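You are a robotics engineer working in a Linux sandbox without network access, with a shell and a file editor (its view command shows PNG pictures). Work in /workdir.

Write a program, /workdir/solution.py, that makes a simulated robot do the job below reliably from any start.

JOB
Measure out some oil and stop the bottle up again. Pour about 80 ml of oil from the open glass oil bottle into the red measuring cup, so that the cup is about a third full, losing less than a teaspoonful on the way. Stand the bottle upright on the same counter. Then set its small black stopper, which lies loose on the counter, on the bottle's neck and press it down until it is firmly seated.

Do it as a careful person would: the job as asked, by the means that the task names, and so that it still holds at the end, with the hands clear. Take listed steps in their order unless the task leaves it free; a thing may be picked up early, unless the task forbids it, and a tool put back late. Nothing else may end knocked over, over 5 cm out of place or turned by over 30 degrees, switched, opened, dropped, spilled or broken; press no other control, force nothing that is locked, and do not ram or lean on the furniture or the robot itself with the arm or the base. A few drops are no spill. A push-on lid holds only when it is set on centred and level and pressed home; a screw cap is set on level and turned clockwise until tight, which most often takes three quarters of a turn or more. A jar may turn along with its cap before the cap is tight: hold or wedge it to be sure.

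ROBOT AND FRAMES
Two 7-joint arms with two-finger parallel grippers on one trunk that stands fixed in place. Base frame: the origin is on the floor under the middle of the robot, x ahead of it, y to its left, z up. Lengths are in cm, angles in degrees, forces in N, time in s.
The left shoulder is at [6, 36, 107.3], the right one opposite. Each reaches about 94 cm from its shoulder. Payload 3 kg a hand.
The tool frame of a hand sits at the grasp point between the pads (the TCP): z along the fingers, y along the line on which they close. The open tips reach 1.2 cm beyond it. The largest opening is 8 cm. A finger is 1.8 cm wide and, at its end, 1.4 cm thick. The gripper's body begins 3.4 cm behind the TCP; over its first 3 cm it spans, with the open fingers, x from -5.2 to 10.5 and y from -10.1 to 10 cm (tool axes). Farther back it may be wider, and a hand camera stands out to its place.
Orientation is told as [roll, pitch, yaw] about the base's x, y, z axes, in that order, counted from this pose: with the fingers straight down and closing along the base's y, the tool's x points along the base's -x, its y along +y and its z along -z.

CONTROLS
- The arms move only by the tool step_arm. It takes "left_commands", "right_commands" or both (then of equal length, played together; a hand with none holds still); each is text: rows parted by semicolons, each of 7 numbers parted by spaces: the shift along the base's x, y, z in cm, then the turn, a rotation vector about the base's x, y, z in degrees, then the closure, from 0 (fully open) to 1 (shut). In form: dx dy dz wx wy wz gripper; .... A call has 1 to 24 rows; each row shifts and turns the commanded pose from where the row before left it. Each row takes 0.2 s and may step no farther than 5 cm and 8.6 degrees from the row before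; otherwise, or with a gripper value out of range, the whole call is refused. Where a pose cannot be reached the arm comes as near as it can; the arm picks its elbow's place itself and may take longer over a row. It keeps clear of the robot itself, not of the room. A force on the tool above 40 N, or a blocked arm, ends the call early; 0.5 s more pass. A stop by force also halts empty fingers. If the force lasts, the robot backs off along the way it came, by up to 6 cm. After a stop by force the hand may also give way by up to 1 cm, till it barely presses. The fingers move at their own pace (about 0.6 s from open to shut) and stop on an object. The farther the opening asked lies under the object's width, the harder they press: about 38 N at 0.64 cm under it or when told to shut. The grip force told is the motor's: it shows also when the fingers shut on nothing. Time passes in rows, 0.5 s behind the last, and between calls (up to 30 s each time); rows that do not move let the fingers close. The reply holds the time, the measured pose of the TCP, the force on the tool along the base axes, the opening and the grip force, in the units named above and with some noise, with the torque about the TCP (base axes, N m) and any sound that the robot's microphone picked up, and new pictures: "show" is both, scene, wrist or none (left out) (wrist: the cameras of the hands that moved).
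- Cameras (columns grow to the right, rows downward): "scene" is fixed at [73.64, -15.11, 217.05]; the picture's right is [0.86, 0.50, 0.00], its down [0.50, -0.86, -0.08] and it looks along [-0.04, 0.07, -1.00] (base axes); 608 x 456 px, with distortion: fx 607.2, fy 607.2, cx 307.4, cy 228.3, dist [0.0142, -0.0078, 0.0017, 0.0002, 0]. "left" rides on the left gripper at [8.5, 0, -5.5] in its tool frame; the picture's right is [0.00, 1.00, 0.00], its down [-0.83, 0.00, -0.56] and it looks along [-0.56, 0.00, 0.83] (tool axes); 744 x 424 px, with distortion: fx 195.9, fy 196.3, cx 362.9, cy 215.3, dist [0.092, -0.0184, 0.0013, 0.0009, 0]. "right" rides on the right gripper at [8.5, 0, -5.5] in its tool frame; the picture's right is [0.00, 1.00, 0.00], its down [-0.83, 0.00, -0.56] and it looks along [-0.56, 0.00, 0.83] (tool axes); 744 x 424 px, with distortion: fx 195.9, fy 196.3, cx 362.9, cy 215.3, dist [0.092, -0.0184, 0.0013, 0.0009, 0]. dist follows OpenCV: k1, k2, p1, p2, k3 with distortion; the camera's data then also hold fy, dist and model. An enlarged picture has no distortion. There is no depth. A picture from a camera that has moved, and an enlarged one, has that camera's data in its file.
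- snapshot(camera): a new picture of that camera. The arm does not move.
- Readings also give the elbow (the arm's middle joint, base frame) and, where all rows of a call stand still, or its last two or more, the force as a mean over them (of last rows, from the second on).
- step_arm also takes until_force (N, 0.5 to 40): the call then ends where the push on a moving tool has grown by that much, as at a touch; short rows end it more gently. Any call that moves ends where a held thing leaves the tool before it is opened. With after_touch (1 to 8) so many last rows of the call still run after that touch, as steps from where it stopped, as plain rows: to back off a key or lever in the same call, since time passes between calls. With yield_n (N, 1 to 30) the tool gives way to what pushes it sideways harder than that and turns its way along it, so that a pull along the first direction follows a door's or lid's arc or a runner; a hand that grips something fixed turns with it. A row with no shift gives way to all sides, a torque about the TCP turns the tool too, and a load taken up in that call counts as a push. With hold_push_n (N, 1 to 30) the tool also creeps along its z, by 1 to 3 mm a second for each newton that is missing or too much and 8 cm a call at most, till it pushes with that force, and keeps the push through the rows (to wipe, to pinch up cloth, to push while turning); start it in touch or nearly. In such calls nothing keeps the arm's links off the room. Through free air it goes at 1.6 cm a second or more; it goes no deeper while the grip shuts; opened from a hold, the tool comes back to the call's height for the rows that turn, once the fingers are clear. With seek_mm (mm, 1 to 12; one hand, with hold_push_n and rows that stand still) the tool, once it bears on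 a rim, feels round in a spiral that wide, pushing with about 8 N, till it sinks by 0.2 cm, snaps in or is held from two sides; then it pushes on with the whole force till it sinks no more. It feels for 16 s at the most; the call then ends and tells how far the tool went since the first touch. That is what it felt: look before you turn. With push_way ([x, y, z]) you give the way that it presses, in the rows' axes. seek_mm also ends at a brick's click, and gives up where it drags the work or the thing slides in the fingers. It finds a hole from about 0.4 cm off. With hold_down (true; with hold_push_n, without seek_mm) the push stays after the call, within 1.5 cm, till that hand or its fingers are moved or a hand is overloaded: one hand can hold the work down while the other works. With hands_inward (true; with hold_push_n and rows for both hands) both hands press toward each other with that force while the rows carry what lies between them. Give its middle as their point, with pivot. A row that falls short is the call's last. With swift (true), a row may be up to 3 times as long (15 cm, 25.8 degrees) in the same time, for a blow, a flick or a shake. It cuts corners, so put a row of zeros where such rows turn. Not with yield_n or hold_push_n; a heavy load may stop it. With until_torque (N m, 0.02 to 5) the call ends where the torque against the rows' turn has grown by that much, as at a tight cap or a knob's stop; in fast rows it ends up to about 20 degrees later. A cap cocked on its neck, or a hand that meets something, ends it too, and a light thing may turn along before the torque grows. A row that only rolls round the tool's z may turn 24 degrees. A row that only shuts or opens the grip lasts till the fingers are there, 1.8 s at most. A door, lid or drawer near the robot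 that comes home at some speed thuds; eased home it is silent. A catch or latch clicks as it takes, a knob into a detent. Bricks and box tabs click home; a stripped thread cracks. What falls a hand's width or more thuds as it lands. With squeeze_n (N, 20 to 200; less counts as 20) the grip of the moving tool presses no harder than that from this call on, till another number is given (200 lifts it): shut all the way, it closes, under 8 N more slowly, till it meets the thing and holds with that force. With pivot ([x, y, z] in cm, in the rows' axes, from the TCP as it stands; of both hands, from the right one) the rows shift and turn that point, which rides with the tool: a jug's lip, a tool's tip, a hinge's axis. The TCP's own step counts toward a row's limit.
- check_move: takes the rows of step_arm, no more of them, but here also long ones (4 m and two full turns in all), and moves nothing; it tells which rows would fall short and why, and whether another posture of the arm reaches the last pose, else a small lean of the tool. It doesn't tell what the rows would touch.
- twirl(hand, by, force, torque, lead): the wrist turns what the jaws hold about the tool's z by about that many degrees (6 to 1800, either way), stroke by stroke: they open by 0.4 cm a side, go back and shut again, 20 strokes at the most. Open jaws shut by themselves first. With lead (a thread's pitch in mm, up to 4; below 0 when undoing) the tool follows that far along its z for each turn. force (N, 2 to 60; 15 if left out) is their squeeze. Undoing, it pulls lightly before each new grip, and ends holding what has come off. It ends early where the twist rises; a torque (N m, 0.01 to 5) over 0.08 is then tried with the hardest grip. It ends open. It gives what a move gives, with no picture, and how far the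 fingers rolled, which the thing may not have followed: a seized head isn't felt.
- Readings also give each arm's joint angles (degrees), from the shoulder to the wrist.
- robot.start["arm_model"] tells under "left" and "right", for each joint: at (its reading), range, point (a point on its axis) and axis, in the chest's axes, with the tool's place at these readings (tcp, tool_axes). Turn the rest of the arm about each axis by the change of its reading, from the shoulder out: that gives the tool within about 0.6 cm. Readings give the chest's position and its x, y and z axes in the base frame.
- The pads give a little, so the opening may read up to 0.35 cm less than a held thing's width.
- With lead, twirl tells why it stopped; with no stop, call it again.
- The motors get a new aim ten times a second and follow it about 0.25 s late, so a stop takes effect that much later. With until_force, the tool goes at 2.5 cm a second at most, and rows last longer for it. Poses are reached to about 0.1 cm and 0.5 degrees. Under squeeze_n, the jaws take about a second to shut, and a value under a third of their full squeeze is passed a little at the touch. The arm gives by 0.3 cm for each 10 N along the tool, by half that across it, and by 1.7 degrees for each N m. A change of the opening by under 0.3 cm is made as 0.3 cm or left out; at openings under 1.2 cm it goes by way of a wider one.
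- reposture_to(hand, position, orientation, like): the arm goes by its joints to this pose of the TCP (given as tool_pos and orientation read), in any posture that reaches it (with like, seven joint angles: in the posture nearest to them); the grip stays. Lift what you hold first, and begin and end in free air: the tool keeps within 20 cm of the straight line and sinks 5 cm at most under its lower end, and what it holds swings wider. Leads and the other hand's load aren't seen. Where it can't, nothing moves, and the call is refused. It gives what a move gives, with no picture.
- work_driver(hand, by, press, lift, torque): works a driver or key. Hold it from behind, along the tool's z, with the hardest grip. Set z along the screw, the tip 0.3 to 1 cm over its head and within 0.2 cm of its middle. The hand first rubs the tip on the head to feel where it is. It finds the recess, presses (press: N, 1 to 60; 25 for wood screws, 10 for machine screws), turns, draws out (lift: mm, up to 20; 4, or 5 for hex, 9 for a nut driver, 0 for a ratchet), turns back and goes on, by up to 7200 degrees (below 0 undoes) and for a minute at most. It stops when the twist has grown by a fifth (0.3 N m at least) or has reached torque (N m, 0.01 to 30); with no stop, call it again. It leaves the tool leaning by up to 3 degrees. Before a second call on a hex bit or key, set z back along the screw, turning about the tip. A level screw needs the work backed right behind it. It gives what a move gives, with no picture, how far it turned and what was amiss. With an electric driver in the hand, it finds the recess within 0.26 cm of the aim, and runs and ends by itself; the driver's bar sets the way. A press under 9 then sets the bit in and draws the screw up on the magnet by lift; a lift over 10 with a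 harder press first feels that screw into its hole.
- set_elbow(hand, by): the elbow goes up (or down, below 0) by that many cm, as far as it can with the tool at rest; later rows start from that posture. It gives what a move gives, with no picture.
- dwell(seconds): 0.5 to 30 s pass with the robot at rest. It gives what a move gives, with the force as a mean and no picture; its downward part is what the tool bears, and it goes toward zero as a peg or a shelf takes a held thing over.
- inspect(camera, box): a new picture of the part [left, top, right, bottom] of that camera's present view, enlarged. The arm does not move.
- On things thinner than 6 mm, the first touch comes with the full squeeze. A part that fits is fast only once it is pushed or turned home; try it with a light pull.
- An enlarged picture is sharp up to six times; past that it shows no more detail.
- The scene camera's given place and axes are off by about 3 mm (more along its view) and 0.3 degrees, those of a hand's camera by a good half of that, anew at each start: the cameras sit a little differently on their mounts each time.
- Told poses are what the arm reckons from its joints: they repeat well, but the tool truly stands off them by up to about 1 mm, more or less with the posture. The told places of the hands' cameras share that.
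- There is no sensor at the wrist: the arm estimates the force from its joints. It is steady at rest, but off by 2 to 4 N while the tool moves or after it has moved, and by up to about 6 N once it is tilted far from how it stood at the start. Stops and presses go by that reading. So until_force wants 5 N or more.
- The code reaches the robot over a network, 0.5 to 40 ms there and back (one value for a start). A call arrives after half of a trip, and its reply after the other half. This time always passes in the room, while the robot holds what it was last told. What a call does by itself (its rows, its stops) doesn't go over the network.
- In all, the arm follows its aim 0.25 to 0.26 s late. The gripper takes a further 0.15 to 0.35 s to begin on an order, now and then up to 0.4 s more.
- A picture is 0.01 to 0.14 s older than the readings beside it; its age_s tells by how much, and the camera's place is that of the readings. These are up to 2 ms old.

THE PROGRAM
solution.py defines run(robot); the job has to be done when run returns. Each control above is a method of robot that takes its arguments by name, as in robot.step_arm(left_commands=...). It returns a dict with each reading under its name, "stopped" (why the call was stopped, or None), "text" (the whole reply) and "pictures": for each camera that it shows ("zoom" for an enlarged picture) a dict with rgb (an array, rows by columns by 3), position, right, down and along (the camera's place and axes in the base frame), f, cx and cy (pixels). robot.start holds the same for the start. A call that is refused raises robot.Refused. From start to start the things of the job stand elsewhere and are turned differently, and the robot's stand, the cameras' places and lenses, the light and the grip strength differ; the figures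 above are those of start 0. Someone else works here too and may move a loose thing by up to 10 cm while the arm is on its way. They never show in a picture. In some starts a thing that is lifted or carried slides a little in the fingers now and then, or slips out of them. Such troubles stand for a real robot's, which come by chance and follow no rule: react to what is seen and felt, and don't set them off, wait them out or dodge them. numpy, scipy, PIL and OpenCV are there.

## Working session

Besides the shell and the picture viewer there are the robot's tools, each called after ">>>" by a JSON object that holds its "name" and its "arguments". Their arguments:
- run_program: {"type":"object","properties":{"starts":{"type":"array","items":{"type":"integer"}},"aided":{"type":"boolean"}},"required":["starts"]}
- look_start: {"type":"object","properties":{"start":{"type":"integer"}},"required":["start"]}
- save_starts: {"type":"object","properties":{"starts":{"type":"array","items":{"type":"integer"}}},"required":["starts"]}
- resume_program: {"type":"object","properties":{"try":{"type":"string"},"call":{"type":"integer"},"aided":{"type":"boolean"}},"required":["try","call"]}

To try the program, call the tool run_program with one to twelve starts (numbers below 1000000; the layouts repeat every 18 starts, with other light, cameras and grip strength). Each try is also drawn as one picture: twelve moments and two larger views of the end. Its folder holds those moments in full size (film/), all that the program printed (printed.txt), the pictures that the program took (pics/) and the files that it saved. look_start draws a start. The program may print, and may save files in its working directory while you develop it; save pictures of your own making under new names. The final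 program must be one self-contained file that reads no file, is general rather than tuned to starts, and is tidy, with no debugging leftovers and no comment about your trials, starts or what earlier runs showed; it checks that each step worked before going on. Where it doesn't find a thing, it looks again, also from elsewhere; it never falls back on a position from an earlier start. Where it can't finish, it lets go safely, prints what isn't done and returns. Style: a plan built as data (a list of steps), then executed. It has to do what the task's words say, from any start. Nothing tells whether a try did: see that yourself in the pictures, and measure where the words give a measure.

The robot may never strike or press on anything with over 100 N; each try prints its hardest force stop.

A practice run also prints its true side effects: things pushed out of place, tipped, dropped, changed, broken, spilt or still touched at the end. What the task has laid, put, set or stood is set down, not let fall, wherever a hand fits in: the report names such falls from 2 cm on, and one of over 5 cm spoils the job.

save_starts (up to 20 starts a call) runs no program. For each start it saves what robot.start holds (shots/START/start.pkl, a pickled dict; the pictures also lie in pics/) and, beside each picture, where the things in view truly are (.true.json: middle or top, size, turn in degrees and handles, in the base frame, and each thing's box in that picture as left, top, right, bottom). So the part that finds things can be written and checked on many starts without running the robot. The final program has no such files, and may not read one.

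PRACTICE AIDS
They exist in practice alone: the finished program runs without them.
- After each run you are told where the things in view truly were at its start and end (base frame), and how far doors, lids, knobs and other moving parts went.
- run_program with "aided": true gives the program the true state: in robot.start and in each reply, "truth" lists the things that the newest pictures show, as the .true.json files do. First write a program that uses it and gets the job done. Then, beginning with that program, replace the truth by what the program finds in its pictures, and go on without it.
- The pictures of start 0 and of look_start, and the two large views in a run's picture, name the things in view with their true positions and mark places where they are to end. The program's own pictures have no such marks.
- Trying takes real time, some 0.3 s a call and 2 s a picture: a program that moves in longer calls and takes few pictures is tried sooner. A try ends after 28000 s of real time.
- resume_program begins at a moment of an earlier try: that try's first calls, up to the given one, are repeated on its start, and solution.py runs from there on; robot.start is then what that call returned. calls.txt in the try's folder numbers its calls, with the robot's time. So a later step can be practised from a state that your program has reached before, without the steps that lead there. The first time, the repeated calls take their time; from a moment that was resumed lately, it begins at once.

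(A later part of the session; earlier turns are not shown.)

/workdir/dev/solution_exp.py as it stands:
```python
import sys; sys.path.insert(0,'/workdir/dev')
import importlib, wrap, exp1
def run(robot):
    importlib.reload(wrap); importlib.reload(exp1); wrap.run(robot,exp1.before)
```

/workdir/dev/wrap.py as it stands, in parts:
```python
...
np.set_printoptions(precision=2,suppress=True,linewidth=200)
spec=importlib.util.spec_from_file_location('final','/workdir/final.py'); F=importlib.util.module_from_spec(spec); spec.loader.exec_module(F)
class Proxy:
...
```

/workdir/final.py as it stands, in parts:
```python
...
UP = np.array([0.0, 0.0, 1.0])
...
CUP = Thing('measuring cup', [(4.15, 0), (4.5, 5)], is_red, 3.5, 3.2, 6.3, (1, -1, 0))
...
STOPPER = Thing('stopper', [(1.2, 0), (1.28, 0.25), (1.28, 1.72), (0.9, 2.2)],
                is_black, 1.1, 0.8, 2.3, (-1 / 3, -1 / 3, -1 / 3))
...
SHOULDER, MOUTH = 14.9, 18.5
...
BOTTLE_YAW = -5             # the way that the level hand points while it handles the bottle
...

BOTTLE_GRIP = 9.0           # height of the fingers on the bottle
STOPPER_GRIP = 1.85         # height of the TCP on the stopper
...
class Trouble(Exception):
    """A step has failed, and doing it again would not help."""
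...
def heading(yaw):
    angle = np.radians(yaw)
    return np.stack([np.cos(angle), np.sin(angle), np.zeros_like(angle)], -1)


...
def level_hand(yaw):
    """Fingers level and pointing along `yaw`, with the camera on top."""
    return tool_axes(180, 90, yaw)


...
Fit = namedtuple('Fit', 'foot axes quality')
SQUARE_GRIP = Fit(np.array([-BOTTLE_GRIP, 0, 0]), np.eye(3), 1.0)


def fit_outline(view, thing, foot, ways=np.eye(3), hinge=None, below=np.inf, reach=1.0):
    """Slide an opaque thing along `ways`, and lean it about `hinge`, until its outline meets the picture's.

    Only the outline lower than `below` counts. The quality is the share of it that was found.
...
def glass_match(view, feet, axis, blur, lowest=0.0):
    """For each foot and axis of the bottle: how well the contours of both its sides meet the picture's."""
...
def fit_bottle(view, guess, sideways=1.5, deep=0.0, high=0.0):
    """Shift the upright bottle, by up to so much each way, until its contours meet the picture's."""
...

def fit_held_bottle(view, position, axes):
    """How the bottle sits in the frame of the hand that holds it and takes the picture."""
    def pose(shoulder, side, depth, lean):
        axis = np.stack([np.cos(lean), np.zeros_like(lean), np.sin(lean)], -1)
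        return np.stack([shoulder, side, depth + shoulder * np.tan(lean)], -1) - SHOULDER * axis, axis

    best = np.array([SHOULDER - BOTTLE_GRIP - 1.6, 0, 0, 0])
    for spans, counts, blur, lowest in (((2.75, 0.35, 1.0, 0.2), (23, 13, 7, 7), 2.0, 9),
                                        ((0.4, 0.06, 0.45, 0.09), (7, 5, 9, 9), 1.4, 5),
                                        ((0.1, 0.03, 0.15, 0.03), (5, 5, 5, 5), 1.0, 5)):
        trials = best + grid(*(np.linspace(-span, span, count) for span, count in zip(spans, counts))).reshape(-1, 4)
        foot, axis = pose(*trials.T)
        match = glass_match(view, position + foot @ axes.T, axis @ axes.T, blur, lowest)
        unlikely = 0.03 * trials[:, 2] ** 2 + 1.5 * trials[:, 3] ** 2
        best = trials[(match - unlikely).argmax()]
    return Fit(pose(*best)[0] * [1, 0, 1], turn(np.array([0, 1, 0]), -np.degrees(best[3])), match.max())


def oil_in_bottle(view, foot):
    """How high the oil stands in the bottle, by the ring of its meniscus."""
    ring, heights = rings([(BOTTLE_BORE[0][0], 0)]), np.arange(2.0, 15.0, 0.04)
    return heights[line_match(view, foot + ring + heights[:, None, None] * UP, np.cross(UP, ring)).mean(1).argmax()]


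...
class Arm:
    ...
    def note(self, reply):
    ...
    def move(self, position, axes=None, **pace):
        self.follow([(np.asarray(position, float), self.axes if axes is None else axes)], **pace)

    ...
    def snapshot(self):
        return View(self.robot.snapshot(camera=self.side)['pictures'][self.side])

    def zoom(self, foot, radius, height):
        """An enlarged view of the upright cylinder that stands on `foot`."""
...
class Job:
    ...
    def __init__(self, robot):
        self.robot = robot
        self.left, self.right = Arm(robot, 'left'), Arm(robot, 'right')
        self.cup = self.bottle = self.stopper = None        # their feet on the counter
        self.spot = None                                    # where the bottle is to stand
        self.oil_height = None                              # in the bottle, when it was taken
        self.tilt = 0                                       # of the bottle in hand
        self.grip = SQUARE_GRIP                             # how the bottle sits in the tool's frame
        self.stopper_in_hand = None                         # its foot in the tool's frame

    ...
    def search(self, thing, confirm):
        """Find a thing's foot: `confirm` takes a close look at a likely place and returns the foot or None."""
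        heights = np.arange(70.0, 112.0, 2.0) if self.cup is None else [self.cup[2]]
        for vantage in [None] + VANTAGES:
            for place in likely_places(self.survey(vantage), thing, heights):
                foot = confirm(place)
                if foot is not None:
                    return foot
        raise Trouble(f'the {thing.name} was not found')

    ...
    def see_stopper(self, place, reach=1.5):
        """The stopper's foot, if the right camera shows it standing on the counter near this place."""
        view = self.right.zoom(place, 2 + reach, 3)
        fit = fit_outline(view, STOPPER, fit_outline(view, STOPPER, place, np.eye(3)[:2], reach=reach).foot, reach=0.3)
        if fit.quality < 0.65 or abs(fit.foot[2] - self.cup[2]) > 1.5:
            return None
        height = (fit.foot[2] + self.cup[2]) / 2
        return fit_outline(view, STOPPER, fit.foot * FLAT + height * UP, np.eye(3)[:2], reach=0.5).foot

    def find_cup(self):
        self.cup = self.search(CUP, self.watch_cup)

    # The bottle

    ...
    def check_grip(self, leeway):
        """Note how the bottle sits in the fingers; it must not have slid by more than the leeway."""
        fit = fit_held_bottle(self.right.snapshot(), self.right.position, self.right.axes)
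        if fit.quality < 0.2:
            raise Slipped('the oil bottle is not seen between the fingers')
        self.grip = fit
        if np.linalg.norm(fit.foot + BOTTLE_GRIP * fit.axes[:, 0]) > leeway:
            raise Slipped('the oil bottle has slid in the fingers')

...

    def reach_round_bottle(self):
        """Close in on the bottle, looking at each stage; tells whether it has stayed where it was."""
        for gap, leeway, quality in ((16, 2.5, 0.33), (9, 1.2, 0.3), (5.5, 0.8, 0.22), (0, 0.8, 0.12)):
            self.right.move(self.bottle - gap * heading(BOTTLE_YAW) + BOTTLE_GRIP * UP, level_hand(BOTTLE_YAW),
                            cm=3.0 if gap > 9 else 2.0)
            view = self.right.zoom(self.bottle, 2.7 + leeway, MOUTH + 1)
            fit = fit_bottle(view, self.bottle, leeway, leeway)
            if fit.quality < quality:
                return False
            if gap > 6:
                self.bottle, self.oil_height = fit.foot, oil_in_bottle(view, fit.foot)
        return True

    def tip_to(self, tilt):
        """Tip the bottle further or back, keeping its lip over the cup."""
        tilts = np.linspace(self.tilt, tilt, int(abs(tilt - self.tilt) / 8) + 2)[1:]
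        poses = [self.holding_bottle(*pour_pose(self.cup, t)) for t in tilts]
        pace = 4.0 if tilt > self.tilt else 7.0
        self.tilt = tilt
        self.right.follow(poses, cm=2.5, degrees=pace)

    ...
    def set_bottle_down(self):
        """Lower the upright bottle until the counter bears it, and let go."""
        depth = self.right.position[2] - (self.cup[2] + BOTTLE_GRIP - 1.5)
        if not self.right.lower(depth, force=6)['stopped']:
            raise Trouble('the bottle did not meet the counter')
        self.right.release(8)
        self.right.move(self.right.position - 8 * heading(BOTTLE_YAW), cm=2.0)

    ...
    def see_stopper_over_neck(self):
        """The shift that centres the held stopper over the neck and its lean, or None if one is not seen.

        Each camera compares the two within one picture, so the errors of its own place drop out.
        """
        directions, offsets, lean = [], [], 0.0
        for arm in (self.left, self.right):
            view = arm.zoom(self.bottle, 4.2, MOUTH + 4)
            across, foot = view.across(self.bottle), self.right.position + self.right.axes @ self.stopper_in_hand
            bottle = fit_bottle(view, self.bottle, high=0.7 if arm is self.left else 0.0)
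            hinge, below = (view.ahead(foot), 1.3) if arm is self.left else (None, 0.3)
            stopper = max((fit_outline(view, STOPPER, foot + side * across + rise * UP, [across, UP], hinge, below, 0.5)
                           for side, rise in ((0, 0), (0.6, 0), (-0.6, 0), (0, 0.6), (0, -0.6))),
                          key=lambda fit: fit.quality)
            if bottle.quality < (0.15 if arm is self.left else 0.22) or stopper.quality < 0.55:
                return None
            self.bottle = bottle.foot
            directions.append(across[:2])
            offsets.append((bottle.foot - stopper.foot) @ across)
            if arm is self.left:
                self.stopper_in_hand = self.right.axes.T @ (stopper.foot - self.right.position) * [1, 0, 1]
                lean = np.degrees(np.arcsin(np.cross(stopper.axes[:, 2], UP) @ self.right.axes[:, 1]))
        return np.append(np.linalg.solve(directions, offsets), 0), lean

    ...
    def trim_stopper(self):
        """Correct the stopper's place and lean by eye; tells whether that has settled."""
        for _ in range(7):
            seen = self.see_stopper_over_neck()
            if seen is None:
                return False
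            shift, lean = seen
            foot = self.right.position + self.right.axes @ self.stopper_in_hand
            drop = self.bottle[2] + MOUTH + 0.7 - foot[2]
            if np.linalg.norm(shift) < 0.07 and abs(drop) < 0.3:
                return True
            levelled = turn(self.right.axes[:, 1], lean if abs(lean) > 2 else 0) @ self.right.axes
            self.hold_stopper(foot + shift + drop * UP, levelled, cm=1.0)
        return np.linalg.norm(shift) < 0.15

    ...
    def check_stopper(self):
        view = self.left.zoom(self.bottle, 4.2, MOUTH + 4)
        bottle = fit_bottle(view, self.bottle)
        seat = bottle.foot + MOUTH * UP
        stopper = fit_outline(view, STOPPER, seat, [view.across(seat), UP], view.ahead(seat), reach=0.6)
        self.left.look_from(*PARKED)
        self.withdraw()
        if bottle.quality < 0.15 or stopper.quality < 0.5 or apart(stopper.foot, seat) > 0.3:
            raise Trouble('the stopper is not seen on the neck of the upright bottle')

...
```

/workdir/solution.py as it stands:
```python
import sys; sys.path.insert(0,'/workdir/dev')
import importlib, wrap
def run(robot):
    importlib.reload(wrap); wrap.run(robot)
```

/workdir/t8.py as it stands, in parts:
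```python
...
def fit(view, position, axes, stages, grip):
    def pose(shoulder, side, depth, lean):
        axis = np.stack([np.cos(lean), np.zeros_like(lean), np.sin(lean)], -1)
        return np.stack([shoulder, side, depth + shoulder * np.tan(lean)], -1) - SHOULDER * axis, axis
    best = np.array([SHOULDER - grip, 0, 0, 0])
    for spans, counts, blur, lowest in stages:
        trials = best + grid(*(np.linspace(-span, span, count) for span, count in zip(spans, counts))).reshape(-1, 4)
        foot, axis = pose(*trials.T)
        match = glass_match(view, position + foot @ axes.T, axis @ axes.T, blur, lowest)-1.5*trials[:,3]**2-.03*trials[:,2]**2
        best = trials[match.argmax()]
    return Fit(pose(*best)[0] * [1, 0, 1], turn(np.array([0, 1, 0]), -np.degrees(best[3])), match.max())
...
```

```bash
cd /workdir; python - <<'E'
s=open('final.py').read()
def rep(a,b,n=1):
    global s
    assert s.count(a)==n,(a,s.count(a))
    s=s.replace(a,b)
rep('''def fit_held_bottle(view, position, axes):
    """How the bottle sits in the frame of the hand that holds it and takes the picture."""''','''def fit_held_bottle(view, position, axes, grip):
    """How the bottle, held at about this height, sits in the frame of the hand that takes the picture."""''')
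rep('''    best = np.array([SHOULDER - BOTTLE_GRIP - 1.6, 0, 0, 0])''','''    best = np.array([SHOULDER - grip, 0, 0, 0])''')
rep('''(((2.75, 0.35, 1.0, 0.2), (23, 13, 7, 7), 2.0, 9),''','''(((1.2, 0.35, 1.0, 0.2), (11, 13, 11, 5), 2.0, 9),''')
rep('''        match = glass_match(view, position + foot @ axes.T, axis @ axes.T, blur, lowest)
        unlikely = 0.03 * trials[:, 2] ** 2 + 1.5 * trials[:, 3] ** 2
        best = trials[(match - unlikely).argmax()]
''','''        unlikely = 0.03 * trials[:, 2] ** 2 + 1.5 * trials[:, 3] ** 2
        match = glass_match(view, position + foot @ axes.T, axis @ axes.T, blur, lowest) - unlikely
        best = trials[match.argmax()]
''')
rep('''        fit = fit_held_bottle(self.right.snapshot(), self.right.position, self.right.axes)
        if fit.quality < 0.2:''','''        view, hand = self.right.snapshot(), (self.right.position, self.right.axes)
        fit = best_fit(fit_held_bottle(view, *hand, BOTTLE_GRIP + slide) for slide in (0.4, 3.0))
        if fit.quality < 0.2:''')
rep('''SQUARE_GRIP = Fit(np.array([-BOTTLE_GRIP, 0, 0]), np.eye(3), 1.0)
''','''SQUARE_GRIP = Fit(np.array([-BOTTLE_GRIP, 0, 0]), np.eye(3), 1.0)


def best_fit(fits):
    return max(fits, key=lambda fit: fit.quality)
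''')
rep('''            stopper = max((fit_outline(view, STOPPER, foot + side * across + rise * UP, [across, UP], hinge, below, 0.5)
                           for side, rise in ((0, 0), (0.6, 0), (-0.6, 0), (0, 0.6), (0, -0.6))),
                          key=lambda fit: fit.quality)
''','''            stopper = best_fit(fit_outline(view, STOPPER, foot + 0.6 * aside, [across, UP], hinge, below, 0.5)
                               for aside in (0, across, -across, UP, -UP))
''')
rep('''fit_bottle(view, self.bottle, high=0.7 if arm is self.left else 0.0)''','''fit_bottle(view, self.bottle)''')
rep('''MOUTH + 0.7 - foot[2]''','''MOUTH + 0.8 - foot[2]''')
a=s.index('    def reach_round_bottle('); b=s.index('    def tip_to(')
s=s[:a]+'''    def reach_round_bottle(self):
        """Close in on the bottle, looking at each stage; tells whether it has stayed where it was."""
        for gap, leeway, quality, trust in ((16, 2.5, 0.33, 1), (9, 1.2, 0.3, 0.7), (5.5, 0.8, 0.25, 0.5), (0, 0.8, 0.12, 0)):
            self.right.move(self.bottle - gap * heading(BOTTLE_YAW) + BOTTLE_GRIP * UP, level_hand(BOTTLE_YAW),
                            cm=3.0 if gap > 9 else 2.0)
            view = self.right.zoom(self.bottle, 2.7 + leeway, MOUTH + 1)
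            fit = fit_bottle(view, self.bottle, leeway, leeway)
            if fit.quality < quality:
                return False
            fit = fit_bottle(view, fit.foot, 0.1, 0.7, 0.7)
            self.bottle = self.bottle + trust * (fit.foot - self.bottle)
            if gap > 6:
                self.oil_height = oil_in_bottle(view, fit.foot)
        self.counter = self.spot[2] = self.bottle[2]
        return True

'''+s[b:]
rep('''        self.cup = self.bottle = self.stopper = None        # their feet on the counter
''','''        self.counter = None                                 # the height of its top
        self.cup = self.bottle = self.stopper = None        # their feet on the counter
''')
rep('''if self.cup is None else [self.cup[2]]''','''if self.counter is None else [self.counter]''')
rep('''abs(fit.foot[2] - self.cup[2]) > 1.5''','''abs(fit.foot[2] - self.counter) > 1.5''')
rep('''height = (fit.foot[2] + self.cup[2]) / 2''','''height = (fit.foot[2] + self.counter) / 2''')
rep('''(self.cup[2] + BOTTLE_GRIP - 1.5)''','''(self.counter + BOTTLE_GRIP - 1.5)''')
rep('''        self.cup = self.search(CUP, self.watch_cup)
''','''        self.cup = self.search(CUP, self.watch_cup)
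        self.counter = self.counter or self.cup[2]
''')
open('final.py','w').write(s)
E
grep -n "cup\[2\]" final.py; sed -n '/def take_bottle/,/def tip_to/p' final.py
```

```text
543:        self.counter = self.counter or self.cup[2]
    def take_bottle(self):
        self.right.open_to(8)
        self.withdraw()
        self.right.take_posture(LEVEL_POSTURE)
        for _ in range(4):
            self.bottle = self.search(BOTTLE, self.face_bottle)
            self.spot = self.choose_spot()
            if self.reach_round_bottle() and self.right.grasp(BOTTLE):
                self.right.move(self.right.position + 8 * UP, cm=1.5)
                self.check_grip(2.0)
                return
            self.right.open_to(8)
            self.withdraw()
        raise Trouble('the oil bottle could not be grasped')

    def check_grip(self, leeway):
        """Note how the bottle sits in the fingers; it must not have slid by more than the leeway."""
        view, hand = self.right.snapshot(), (self.right.position, self.right.axes)
        fit = best_fit(fit_held_bottle(view, *hand, BOTTLE_GRIP + slide) for slide in (0.4, 3.0))
        if fit.quality < 0.2:
            raise Slipped('the oil bottle is not seen between the fingers')
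        self.grip = fit
        if np.linalg.norm(fit.foot + BOTTLE_GRIP * fit.axes[:, 0]) > leeway:
            raise Slipped('the oil bottle has slid in the fingers')

    def holding_bottle(self, foot, axes):
        """The hand's pose that brings the held bottle to this foot, turned as a hand square on it would be."""
        axes = axes @ self.grip.axes.T
        return foot - axes @ self.grip.foot, axes

    def choose_spot(self):
        """A roomy place near the bottle's own, close enough for the hand to press the stopper down."""
        places, room = room_on_counter(self.right.zoom(self.bottle - [8, 0, 0], 24, 0), self.bottle)
        reach = apart(places, RIGHT_SHOULDER)
        no_nearer_than_needed = (places[:, 0] >= self.bottle[0]) | (reach > PRESS_REACH - 3)
        fit_for_it = (room > 3.5) & (reach <= PRESS_REACH) & no_nearer_than_needed
        cost = apart(places, self.bottle) + 3 * np.maximum(6.5 - room, 0)
        return places[fit_for_it][cost[fit_for_it].argmin()] if fit_for_it.any() else self.bottle

    def reach_round_bottle(self):
        """Close in on the bottle, looking at each stage; tells whether it has stayed where it was."""
        for gap, leeway, quality, trust in ((16, 2.5, 0.33, 1), (9, 1.2, 0.3, 0.7), (5.5, 0.8, 0.25, 0.5), (0, 0.8, 0.12, 0)):
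            self.right.move(self.bottle - gap * heading(BOTTLE_YAW) + BOTTLE_GRIP * UP, level_hand(BOTTLE_YAW),
                            cm=3.0 if gap > 9 else 2.0)
            view = self.right.zoom(self.bottle, 2.7 + leeway, MOUTH + 1)
            fit = fit_bottle(view, self.bottle, leeway, leeway)
            if fit.quality < quality:
                return False
            fit = fit_bottle(view, fit.foot, 0.1, 0.7, 0.7)
            self.bottle = self.bottle + trust * (fit.foot - self.bottle)
            if gap > 6:
                self.oil_height = oil_in_bottle(view, fit.foot)
        self.counter = self.spot[2] = self.bottle[2]
        return True

    def tip_to(self, tilt):
```

```bash
cd /workdir; python - <<'E'
s=open('final.py').read()
def rep(a,b,n=1):
    global s
    assert s.count(a)==n,(a,s.count(a))
    s=s.replace(a,b)
rep('''in ((16, 2.5, 0.33, 1), (9, 1.2, 0.3, 0.7), (5.5, 0.8, 0.25, 0.5), (0, 0.8, 0.12, 0)):''','''in APPROACH:''')
rep('''BOTTLE_GRIP = 9.0 ''','''# Halts on the way to the bottle: the gap left, how far off it may be seen, the least quality of
# that sighting, and the share of the difference that is believed.
APPROACH = [(16, 2.5, 0.33, 1.0), (9, 1.2, 0.3, 0.7), (5.5, 0.8, 0.25, 0.5), (0, 0.8, 0.12, 0.0)]

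BOTTLE_GRIP = 9.0 ''')
open('final.py','w').write(s)
E
python -c "import final"; awk 'length>120' final.py
cat > dev/quiet.txt <<'E'
E
```

```text
(no output)
```

>>> {"name": "run_program", "arguments": {"starts": [2007,2018,2023,2007,2018,2023,2027,2001], "aided": true}}

```text
start 2007: the program ran to its end; ended at 133 s after 149 calls; force stops 0; side effects: none; picture: runs/016_start2007/film.png
truly, at the start (base frame, cm): oil bottle middle [88.0, -14.5, 100.7], turned 170.0 degrees; measuring cup middle [74.2, 10.2, 94.0], turned 94.0 degrees; right counter top [90.0, -30.0, 91.5], turned -90.0 degrees; tea towel middle [86.0, -32.8, 91.8], its own corners [[69.3, -21.4, 91.6], [69.5, -21.9, 91.8], [70.2, -21.8, 91.9], [70.6, -21.8, 92.1]], 27% lying open; oil bottle stopper middle [66.4, -4.0, 92.6], turned -90.0 degrees; toaster cancel button middle [87.5, -53.0, 95.3], slid to -0.0 (shut 0.0, open 0.2)
truly, at the end (base frame, cm): oil bottle middle [78.6, -14.1, 100.7], turned 170.0 degrees; measuring cup middle [74.2, 10.2, 94.0], turned 94.0 degrees; right counter top [90.0, -30.0, 91.5], turned -90.0 degrees; oil bottle stopper middle [78.6, -14.1, 111.1], turned -83.0 degrees; pepper mill top middle [91.9, 9.7, 102.7], turned to -0.0 degrees (shut 0.0, open 360.0); salt mill top middle [91.6, 3.6, 102.7], turned to -0.0 degrees (shut 0.0, open 360.0); pepper mill middle [91.9, 9.7, 95.9], turned -90.0 degrees
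truly, parts that move: toaster cancel button slides from 0 (shut) to 2 (open) mm: -0 at the start, -0 to -0 on the way, -0 at the end; pepper mill top turns from 0 (shut) to 360 (open) degrees: -0 at the start, -0 to -0 on the way, -0 at the end; salt mill top turns from 0 (shut) to 360 (open) degrees: -0 at the start, -0 to -0 on the way, -0 at the end; front right burner knob turns from 0 (shut) to 270 (open) degrees: 0 at the start, 0 to 0 on the way, 0 at the end
The cup holds 79 ml of oil.
The oil is measured out and the bottle is stopped up.

start 2018: the program ran to its end; ended at 166 s after 185 calls; force stops 0; side effects: none; picture: runs/016_start2018/film.png
truly, at the start (base frame, cm): oil bottle middle [78.5, -14.5, 100.7], turned -140.0 degrees; measuring cup middle [77.2, 11.5, 94.0], turned 90.0 degrees; right counter top [90.0, -30.0, 91.5], turned -90.0 degrees; oil bottle stopper middle [69.2, -4.0, 92.6], turned -90.0 degrees
truly, at the end (base frame, cm): oil bottle middle [79.4, -14.3, 100.7], turned -138.0 degrees; measuring cup middle [77.2, 11.5, 94.0], turned 90.0 degrees; right counter top [90.0, -30.0, 91.5], turned -90.0 degrees; oil bottle stopper middle [79.4, -14.3, 111.1], turned -64.0 degrees; pepper mill top middle [94.7, 9.7, 102.7], turned to -0.0 degrees (shut 0.0, open 360.0)
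truly, parts that move: pepper mill top turns from 0 (shut) to 360 (open) degrees: -0 at the start, -0 to -0 on the way, -0 at the end; salt mill top turns from 0 (shut) to 360 (open) degrees: -0 at the start, -0 to -0 on the way, -0 at the end; front right burner knob turns from 0 (shut) to 270 (open) degrees: 0 at the start, 0 to 0 on the way, 0 at the end; pan cupboard door turns from 0 (shut) to 100 (open) degrees: 0 at the start, 0 to 0 on the way, 0 at the end
Could not take the oil bottle: the oil bottle has slid in the fingers.
The cup holds 78 ml of oil.
The oil is measured out and the bottle is stopped up.

start 2023: the program ran to its end; ended at 133 s after 161 calls; force stops 0; side effects: none; picture: runs/016_start2023/film.png
truly, at the start (base frame, cm): oil bottle middle [88.5, -16.2, 100.7], turned -25.0 degrees; measuring cup middle [81.2, 9.7, 94.0], turned 85.0 degrees; right counter top [95.0, -30.0, 91.5], turned -90.0 degrees; oil bottle stopper middle [73.2, -4.0, 92.6], turned -90.0 degrees
truly, at the end (base frame, cm): oil bottle middle [79.9, -14.4, 100.7], turned -26.0 degrees; measuring cup middle [81.2, 9.7, 94.0], turned 85.0 degrees; right counter top [95.0, -30.0, 91.5], turned -90.0 degrees; oil bottle stopper middle [79.9, -14.4, 111.1], turned -38.0 degrees
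truly, parts that move: pepper mill top turns from 0 (shut) to 360 (open) degrees: -0 at the start, -0 to -0 on the way, -0 at the end; salt mill top turns from 0 (shut) to 360 (open) degrees: -0 at the start, -0 to -0 on the way, -0 at the end; front right burner knob turns from 0 (shut) to 270 (open) degrees: 0 at the start, 0 to 0 on the way, 0 at the end
The cup holds 78 ml of oil.
The oil is measured out and the bottle is stopped up.

start 2027: the program ran to its end; ended at 134 s after 151 calls; force stops 0; side effects: none; picture: runs/016_start2027/film.png
truly, at the start (base frame, cm): oil bottle middle [78.4, -17.2, 100.7], turned 67.0 degrees; measuring cup middle [72.9, 8.9, 94.0], turned -105.0 degrees; right counter top [85.0, -30.0, 91.5], turned -90.0 degrees; tea towel middle [81.0, -32.8, 91.8], its own corners [[64.3, -21.4, 91.6], [64.5, -21.9, 91.8], [65.1, -21.8, 91.9], [65.6, -21.8, 92.1]], 27% lying open; oil bottle stopper middle [62.2, -4.0, 92.6], turned -90.0 degrees; pepper mill top middle [87.7, 9.7, 102.7], turned to -0.0 degrees (shut 0.0, open 360.0); salt mill top middle [87.4, 3.6, 102.7], turned to -0.0 degrees (shut 0.0, open 360.0); small cup middle [75.2, -0.5, 93.8], turned -90.0 degrees
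truly, at the end (base frame, cm): oil bottle middle [79.3, -14.6, 100.7], turned 67.0 degrees; measuring cup middle [72.9, 8.9, 94.0], turned -105.0 degrees; right counter top [85.0, -30.0, 91.5], turned -90.0 degrees; oil bottle stopper middle [79.3, -14.6, 111.1], turned -94.0 degrees; pepper mill top middle [87.7, 9.7, 102.7], turned to -0.0 degrees (shut 0.0, open 360.0); salt mill top middle [87.4, 3.6, 102.7], turned to -0.0 degrees (shut 0.0, open 360.0); pepper mill middle [87.7, 9.7, 95.9], turned -90.0 degrees; small cup middle [75.2, -0.5, 93.8], turned -90.0 degrees; salt mill middle [87.4, 3.6, 95.9], turned -90.0 degrees; canister lid middle [94.5, -0.4, 110.1], turned -90.0 degrees
truly, parts that move: pepper mill top turns from 0 (shut) to 360 (open) degrees: -0 at the start, -0 to -0 on the way, -0 at the end; salt mill top turns from 0 (shut) to 360 (open) degrees: -0 at the start, -0 to -0 on the way, -0 at the end
The cup holds 78 ml of oil.
The oil is measured out and the bottle is stopped up.

start 2001: the program ran to its end; ended at 131 s after 157 calls; force stops 0; side effects: none; picture: runs/016_start2001/film.png
truly, at the start (base frame, cm): oil bottle middle [71.7, -7.5, 100.7], turned 108.0 degrees; measuring cup middle [71.9, 16.1, 94.0], turned -94.0 degrees; right counter top [90.0, -25.0, 91.5], turned -90.0 degrees; oil bottle stopper middle [68.1, 1.0, 92.6], turned -90.0 degrees; small cup middle [81.1, 4.5, 93.8], turned -90.0 degrees
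truly, at the end (base frame, cm): oil bottle middle [71.7, -7.6, 100.7], turned 105.0 degrees; measuring cup middle [71.9, 16.1, 94.0], turned -94.0 degrees; right counter top [90.0, -25.0, 91.5], turned -90.0 degrees; oil bottle stopper middle [71.7, -7.6, 111.1], turned -26.0 degrees; pepper mill top middle [93.6, 14.7, 102.7], turned to -0.0 degrees (shut 0.0, open 360.0); salt mill top middle [93.3, 8.6, 102.7], turned to 0.0 degrees (shut 0.0, open 360.0); small cup middle [81.1, 4.5, 93.8], turned -90.0 degrees; pepper mill middle [93.6, 14.7, 95.9], turned -90.0 degrees
truly, parts that move: pepper mill top turns from 0 (shut) to 360 (open) degrees: -0 at the start, -0 to -0 on the way, -0 at the end; salt mill top turns from 0 (shut) to 360 (open) degrees: 0 at the start, 0 to 0 on the way, 0 at the end
The cup holds 79 ml of oil.
The oil is measured out and the bottle is stopped up.
```

```bash
cd /workdir; cat > dev/exp1.py <<'E'
import numpy as np, os
def pop():
    for f in sorted(os.listdir('/workdir/dev/todo')):
        try: os.remove('/workdir/dev/todo/'+f); return f.split('_',1)[1]
        except OSError: pass
def once(owner,name,pre=None,post=None,nth=1,times=1):
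    f=getattr(owner,name); c=[0]
    def g(s,*a,**k):
        c[0]+=1; hit=nth<=c[0]<nth+times
        if hit and pre: pre(s)
        r=f(s,*a,**k)
        if hit and post:
            q=post(s)
            if q is not None: return q[0]
        return r
    setattr(owner,name,g)
    for i,st in enumerate(F_.PLAN):
        if st.name in NAMES.get(name,()): F_.PLAN[i]=st._replace(action=g)
NAMES={'pour':['pour 80 ml of oil into the cup'],'centre_stopper':['set the stopper on the neck'],'press_stopper':['press the stopper home'],'find_cup':['find the measuring cup']}
def before(F,P):
    global F_; F_=F
    sc=pop(); print('scenario',sc); J=F.Job
    def shift(attr,d): return lambda s:setattr(s,attr,getattr(s,attr)+np.array(d,float))
    def raw(A,rows): A.note(A.robot.step_arm(right_commands=';'.join(rows),show='none'))
    def fail(s): raise F.Trouble('injected')
    if 'neck' in sc: once(F.Arm,'grasp',post=lambda A:raw(A,['0 0 0 0 0 0 .25']*4+['0 0 1.6 0 0 0 .25']*5+['0 0 0 0 0 0 1']*6))
    if 'stopslip' in sc: once(F.Arm,'grasp',post=lambda A:raw(A,['0 0 0 0 0 0 .6']*4+['0 0 1.6 0 0 0 .6']*3+['0 0 0 0 0 0 1']*6),nth=3 if 'neck' in sc else 2)
    if 'shove' in sc:
        once(J,'reach_round_bottle',pre=shift('bottle',[4,-6,0]))
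        once(J,'pour',pre=shift('cup',[-4,5,0]))
        once(J,'reach_round_stopper',pre=shift('stopper',[-4,3,0]))
        once(J,'centre_stopper',pre=shift('bottle',[-5,4,0]))
    if 'cupmid' in sc:
        once(J,'read_cup',post=lambda s:(None,),nth=2); once(J,'read_cup',post=lambda s:(None,),nth=26)
    if 'miss' in sc: once(J,'press_stopper',pre=lambda s:s.right.move(s.right.position+[.3,.3,0],within=.1))
    if 'far' in sc: once(J,'press_stopper',pre=lambda s:s.right.move(s.right.position+[-.2,1.0,0],within=.1))
    if 'giveupS' in sc: once(J,'press_stopper',pre=fail)
    if 'giveupB' in sc: once(J,'read_cup',pre=fail,nth=22)
    if 'vantage' in sc:
        lp=F.likely_places; c={}
        def g(v,t,h):
            c[t.name]=c.get(t.name,0)+1
            return lp(v,t,h) if c[t.name]>int(sc[-1]) else []
        F.likely_places=g
    if 'short' in sc:
        lr=J.let_run; c2=[0]
        def g2(s,ml): c2[0]+=1; return lr(s,ml-9*(c2[0]==1))
        J.let_run=g2
E
cp dev/solution_exp.py solution.py; mkdir -p dev/todo; (cd dev/todo; rm -f *; touch 1_neck+stopslip+short 2_shove 3_cupmid+miss 4_giveupS+vantage1 5_giveupB 6_vantage2+far 7_vantage3)
```

```text
(no output)
```

>>> {"name": "run_program", "arguments": {"starts": [2035,2036,2037,2038,2039,2040,2041], "aided": true}}

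```text
start 2035: the program crashed; ended at 0 s after 3 calls; force stops 0; side effects: none; picture: runs/017_start2035/film.png
truly, at the start (base frame, cm): oil bottle middle [78.1, -16.3, 100.7], turned -131.0 degrees; measuring cup middle [76.9, 3.9, 94.0], turned -105.0 degrees; right counter top [90.0, -35.0, 91.5], turned -90.0 degrees
truly, at the end (base frame, cm): oil bottle middle [78.1, -16.3, 100.7], turned -131.0 degrees; measuring cup middle [76.9, 3.9, 94.0], turned -105.0 degrees; right counter top [90.0, -35.0, 91.5], turned -90.0 degrees
scenario vantage2+far
Traceback (most recent call last):
  File "solution.py", line 4, in run
    importlib.reload(wrap); importlib.reload(exp1); wrap.run(robot,exp1.before)
                                                    ~~~~~~~~^^^^^^^^^^^^^^^^^^^
  File "/workdir/dev/wrap.py", line 43, in run
    F.run(P)
    ~~~~~^^^
  File "/workdir/final.py", line 896, in run
    step.action(job, **step.arguments)
    ~~~~~~~~~~~^^^^^^^^^^^^^^^^^^^^^^^
  File "/workdir/dev/wrap.py", line 38, in a
    def a(job,**k): P.w('STEP',st.name); return st.action(job,**k)
                                                ~~~~~~~~~^^^^^^^^^
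  File "/workdir/final.py", line 546, in find_cup
    self.cup = self.search(CUP, self.watch_cup)
               ~~~~~~~~~~~^^^^^^^^^^^^^^^^^^^^^
  File "/workdir/final.py", line 509, in search
    for place in likely_places(self.survey(vantage), thing, heights):
                 ~~~~~~~~~~~~~^^^^^^^^^^^^^^^^^^^^^^^^^^^^^^^^^^^^^^
  File "/workdir/dev/exp1.py", line 43, in g
    return lp(v,t,h) if c[t.name]>int(sc[-1]) else []
                                  ~~~^^^^^^^^
ValueError: invalid literal for int() with base 10: 'r'

start 2036: the program ran to its end; ended at 178 s after 221 calls; force stops 0; side effects: none; picture: runs/017_start2036/film.png
truly, at the start (base frame, cm): oil bottle middle [78.5, -14.5, 100.7], turned -140.0 degrees; measuring cup middle [77.2, 11.5, 94.0], turned 90.0 degrees; right counter top [90.0, -30.0, 91.5], turned -90.0 degrees
truly, at the end (base frame, cm): oil bottle middle [79.4, -14.1, 100.7], turned -139.0 degrees; measuring cup middle [77.2, 11.5, 94.0], turned 90.0 degrees; right counter top [90.0, -30.0, 91.5], turned -90.0 degrees; oil bottle stopper middle [79.4, -14.1, 111.1], turned -64.0 degrees; pepper mill top middle [94.7, 9.7, 102.7], turned to -0.0 degrees (shut 0.0, open 360.0)
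truly, parts that move: pepper mill top turns from 0 (shut) to 360 (open) degrees: -0 at the start, -0 to -0 on the way, -0 at the end; salt mill top turns from 0 (shut) to 360 (open) degrees: -0 at the start, -0 to -0 on the way, -0 at the end; front right burner knob turns from 0 (shut) to 270 (open) degrees: 0 at the start, 0 to 0 on the way, 0 at the end
scenario vantage3
The cup holds 81 ml of oil.
The oil is measured out and the bottle is stopped up.

start 2037: the program ran to its end; ended at 136 s after 177 calls; force stops 0; side effects: oil bottle/cap is still touched; picture: runs/017_start2037/film.png
truly, at the start (base frame, cm): oil bottle middle [71.7, -7.5, 100.7], turned 108.0 degrees; measuring cup middle [71.8, 16.1, 94.0], turned -94.0 degrees; right counter top [90.0, -25.0, 91.5], turned -90.0 degrees; oil bottle stopper middle [68.1, 1.0, 92.6], turned -90.0 degrees
truly, at the end (base frame, cm): oil bottle middle [71.9, -7.4, 100.7], turned 98.0 degrees; measuring cup middle [71.8, 16.1, 94.0], turned -94.0 degrees; right counter top [90.0, -25.0, 91.5], turned -90.0 degrees; oil bottle stopper middle [65.9, 0.5, 114.3], turned -80.0 degrees; small cup middle [81.1, 4.5, 93.8], turned -90.0 degrees; salt mill top middle [93.3, 8.6, 102.7], turned to 0.0 degrees (shut 0.0, open 360.0); pepper mill top middle [93.6, 14.7, 102.7], turned to -0.0 degrees (shut 0.0, open 360.0); salt mill middle [93.3, 8.6, 95.9], turned -90.0 degrees; pepper mill middle [93.6, 14.7, 95.9], turned -90.0 degrees; canister lid middle [100.4, 4.6, 110.1], turned -90.0 degrees; steel canister middle [100.4, 4.6, 100.5], turned -90.0 degrees; ladle middle [109.9, 8.7, 102.7], turned 82.0 degrees; tea towel middle [86.0, -27.8, 91.8], its own corners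 [[69.3, -16.4, 91.6], [69.5, -16.9, 91.8], [70.2, -16.8, 91.9], [70.6, -16.8, 92.1]], 27% lying open; cooking spoon middle [109.8, 5.3, 104.7], turned 144.0 degrees; mortar middle [105.1, -5.5, 96.0], turned -90.0 degrees; garlic bulb middle [105.9, -8.0, 96.7], turned -20.0 degrees
truly, parts that move: pepper mill top turns from 0 (shut) to 360 (open) degrees: -0 at the start, -0 to -0 on the way, -0 at the end; salt mill top turns from 0 (shut) to 360 (open) degrees: 0 at the start, 0 to 0 on the way, 0 at the end
scenario giveupS+vantage1
The cup holds 81 ml of oil.
Could not press the stopper home: injected.
Could not get clear: the right arm cannot reach [68.  1. 96.].
Not done: press the stopper home; let go of the stopper; see that the bottle stands stopped up.

start 2038: the program ran to its end; ended at 123 s after 112 calls; force stops 0; side effects: none; picture: runs/017_start2038/film.png
truly, at the start (base frame, cm): oil bottle middle [85.1, -11.3, 100.7], turned -132.0 degrees; measuring cup middle [72.6, 8.9, 94.0], turned -105.0 degrees; right counter top [85.0, -30.0, 91.5], turned -90.0 degrees; oil bottle stopper middle [61.9, -4.0, 92.6], turned -90.0 degrees
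truly, at the end (base frame, cm): oil bottle middle [77.9, -12.2, 100.7], turned -134.0 degrees; measuring cup middle [72.6, 8.9, 94.0], turned -105.0 degrees; right counter top [85.0, -30.0, 91.5], turned -90.0 degrees; pepper mill top middle [87.4, 9.7, 102.7], turned to -0.0 degrees (shut 0.0, open 360.0); salt mill top middle [87.1, 3.6, 102.7], turned to -0.0 degrees (shut 0.0, open 360.0); pepper mill middle [87.4, 9.7, 95.9], turned -90.0 degrees; small cup middle [74.9, -0.5, 93.8], turned -90.0 degrees; salt mill middle [87.1, 3.6, 95.9], turned -90.0 degrees; oil bottle stopper middle [61.9, -4.0, 92.6], turned -90.0 degrees; canister lid middle [94.2, -0.4, 110.1], turned -90.0 degrees; steel canister middle [94.2, -0.4, 100.5], turned -90.0 degrees; ladle middle [103.7, 3.7, 102.7], turned 82.0 degrees; wooden spoon middle [105.8, 5.9, 105.0], turned -151.0 degrees; cooking spoon middle [103.6, 0.3, 104.7], turned 144.0 degrees; skimmer middle [108.4, 6.0, 105.4], turned -141.0 degrees; garlic bulb middle [98.2, -8.0, 96.7], turned -90.0 degrees
truly, parts that move: pepper mill top turns from 0 (shut) to 360 (open) degrees: -0 at the start, -0 to -0 on the way, -0 at the end; salt mill top turns from 0 (shut) to 360 (open) degrees: -0 at the start, -0 to -0 on the way, -0 at the end; front right burner knob turns from 0 (shut) to 270 (open) degrees: 0 at the start, 0 to 0 on the way, 0 at the end
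scenario giveupB
Could not pour 80 ml of oil into the cup: the oil bottle has slid in the fingers.
Could not pour 80 ml of oil into the cup: injected.
Not done: pour 80 ml of oil into the cup; stand the bottle upright; take the stopper; set the stopper on the neck; press the stopper home; let go of the stopper; see that the bottle stands stopped up.

start 2039: the program ran to its end; ended at 197 s after 203 calls; force stops 0; side effects: none; picture: runs/017_start2039/film.png
truly, at the start (base frame, cm): oil bottle middle [79.8, -18.2, 100.7], turned 39.0 degrees; measuring cup middle [85.2, 3.9, 94.0], turned -105.0 degrees; right counter top [95.0, -35.0, 91.5], turned -90.0 degrees; oil bottle stopper middle [74.5, -9.0, 92.6], turned -90.0 degrees
truly, at the end (base frame, cm): oil bottle middle [80.1, -18.3, 100.7], turned 45.0 degrees; measuring cup middle [85.2, 3.9, 94.0], turned -105.0 degrees; right counter top [95.0, -35.0, 91.5], turned -90.0 degrees; oil bottle stopper middle [80.1, -18.3, 111.1], turned -16.0 degrees
truly, parts that move: pepper mill top turns from 0 (shut) to 360 (open) degrees: -0 at the start, -0 to -0 on the way, -0 at the end; salt mill top turns from 0 (shut) to 360 (open) degrees: -0 at the start, -0 to -0 on the way, -0 at the end; front right burner knob turns from 0 (shut) to 270 (open) degrees: 0 at the start, 0 to 0 on the way, 0 at the end; pan cupboard door turns from 0 (shut) to 100 (open) degrees: 0 at the start, 0 to 0 on the way, 0 at the end
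scenario neck+stopslip+short
Could not take the oil bottle: the oil bottle slipped out of the grip.
The cup holds 73 ml of oil.
Could not take the stopper: the stopper slipped out of the grip.
The oil is measured out and the bottle is stopped up.

start 2040: the program ran to its end; ended at 165 s after 178 calls; force stops 0; side effects: none; picture: runs/017_start2040/film.png
truly, at the start (base frame, cm): oil bottle middle [93.1, -8.2, 100.7], turned 122.0 degrees; measuring cup middle [82.9, 13.9, 94.0], turned -105.0 degrees; right counter top [95.0, -25.0, 91.5], turned -90.0 degrees
truly, at the end (base frame, cm): oil bottle middle [78.0, -8.7, 100.7], turned 123.0 degrees; measuring cup middle [82.9, 13.9, 94.0], turned -105.0 degrees; right counter top [95.0, -25.0, 91.5], turned -90.0 degrees; oil bottle stopper middle [78.0, -8.7, 111.1], turned -24.0 degrees; pepper mill top middle [97.7, 14.7, 102.7], turned to -0.0 degrees (shut 0.0, open 360.0); small cup middle [85.2, 4.5, 93.8], turned -90.0 degrees; salt mill top middle [97.4, 8.6, 102.7], turned to -0.0 degrees (shut 0.0, open 360.0)
truly, parts that move: pepper mill top turns from 0 (shut) to 360 (open) degrees: -0 at the start, -0 to -0 on the way, -0 at the end; salt mill top turns from 0 (shut) to 360 (open) degrees: -0 at the start, -0 to -0 on the way, -0 at the end; front right burner knob turns from 0 (shut) to 270 (open) degrees: 0 at the start, 0 to 0 on the way, 0 at the end
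scenario shove
The cup holds 82 ml of oil.
The oil is measured out and the bottle is stopped up.

start 2041: the program ran to its end; ended at 167 s after 215 calls; force stops 0; side effects: none; picture: runs/017_start2041/film.png
truly, at the start (base frame, cm): oil bottle middle [88.5, -16.2, 100.7], turned -25.0 degrees; measuring cup middle [81.2, 9.7, 94.0], turned 85.0 degrees; right counter top [95.0, -30.0, 91.5], turned -90.0 degrees
truly, at the end (base frame, cm): oil bottle middle [80.1, -14.6, 100.7], turned -23.0 degrees; measuring cup middle [81.2, 9.7, 94.0], turned 86.0 degrees; right counter top [95.0, -30.0, 91.5], turned -90.0 degrees; oil bottle stopper middle [80.1, -14.6, 111.1], turned -48.0 degrees
truly, parts that move: pepper mill top turns from 0 (shut) to 360 (open) degrees: -0 at the start, -0 to -0 on the way, -0 at the end; salt mill top turns from 0 (shut) to 360 (open) degrees: -0 at the start, -0 to -0 on the way, -0 at the end; front right burner knob turns from 0 (shut) to 270 (open) degrees: 0 at the start, 0 to 0 on the way, 0 at the end; pan cupboard door turns from 0 (shut) to 100 (open) degrees: 0 at the start, 0 to 0 on the way, 0 at the end
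scenario cupmid+miss
The cup holds 78 ml of oil.
The oil is measured out and the bottle is stopped up.
```

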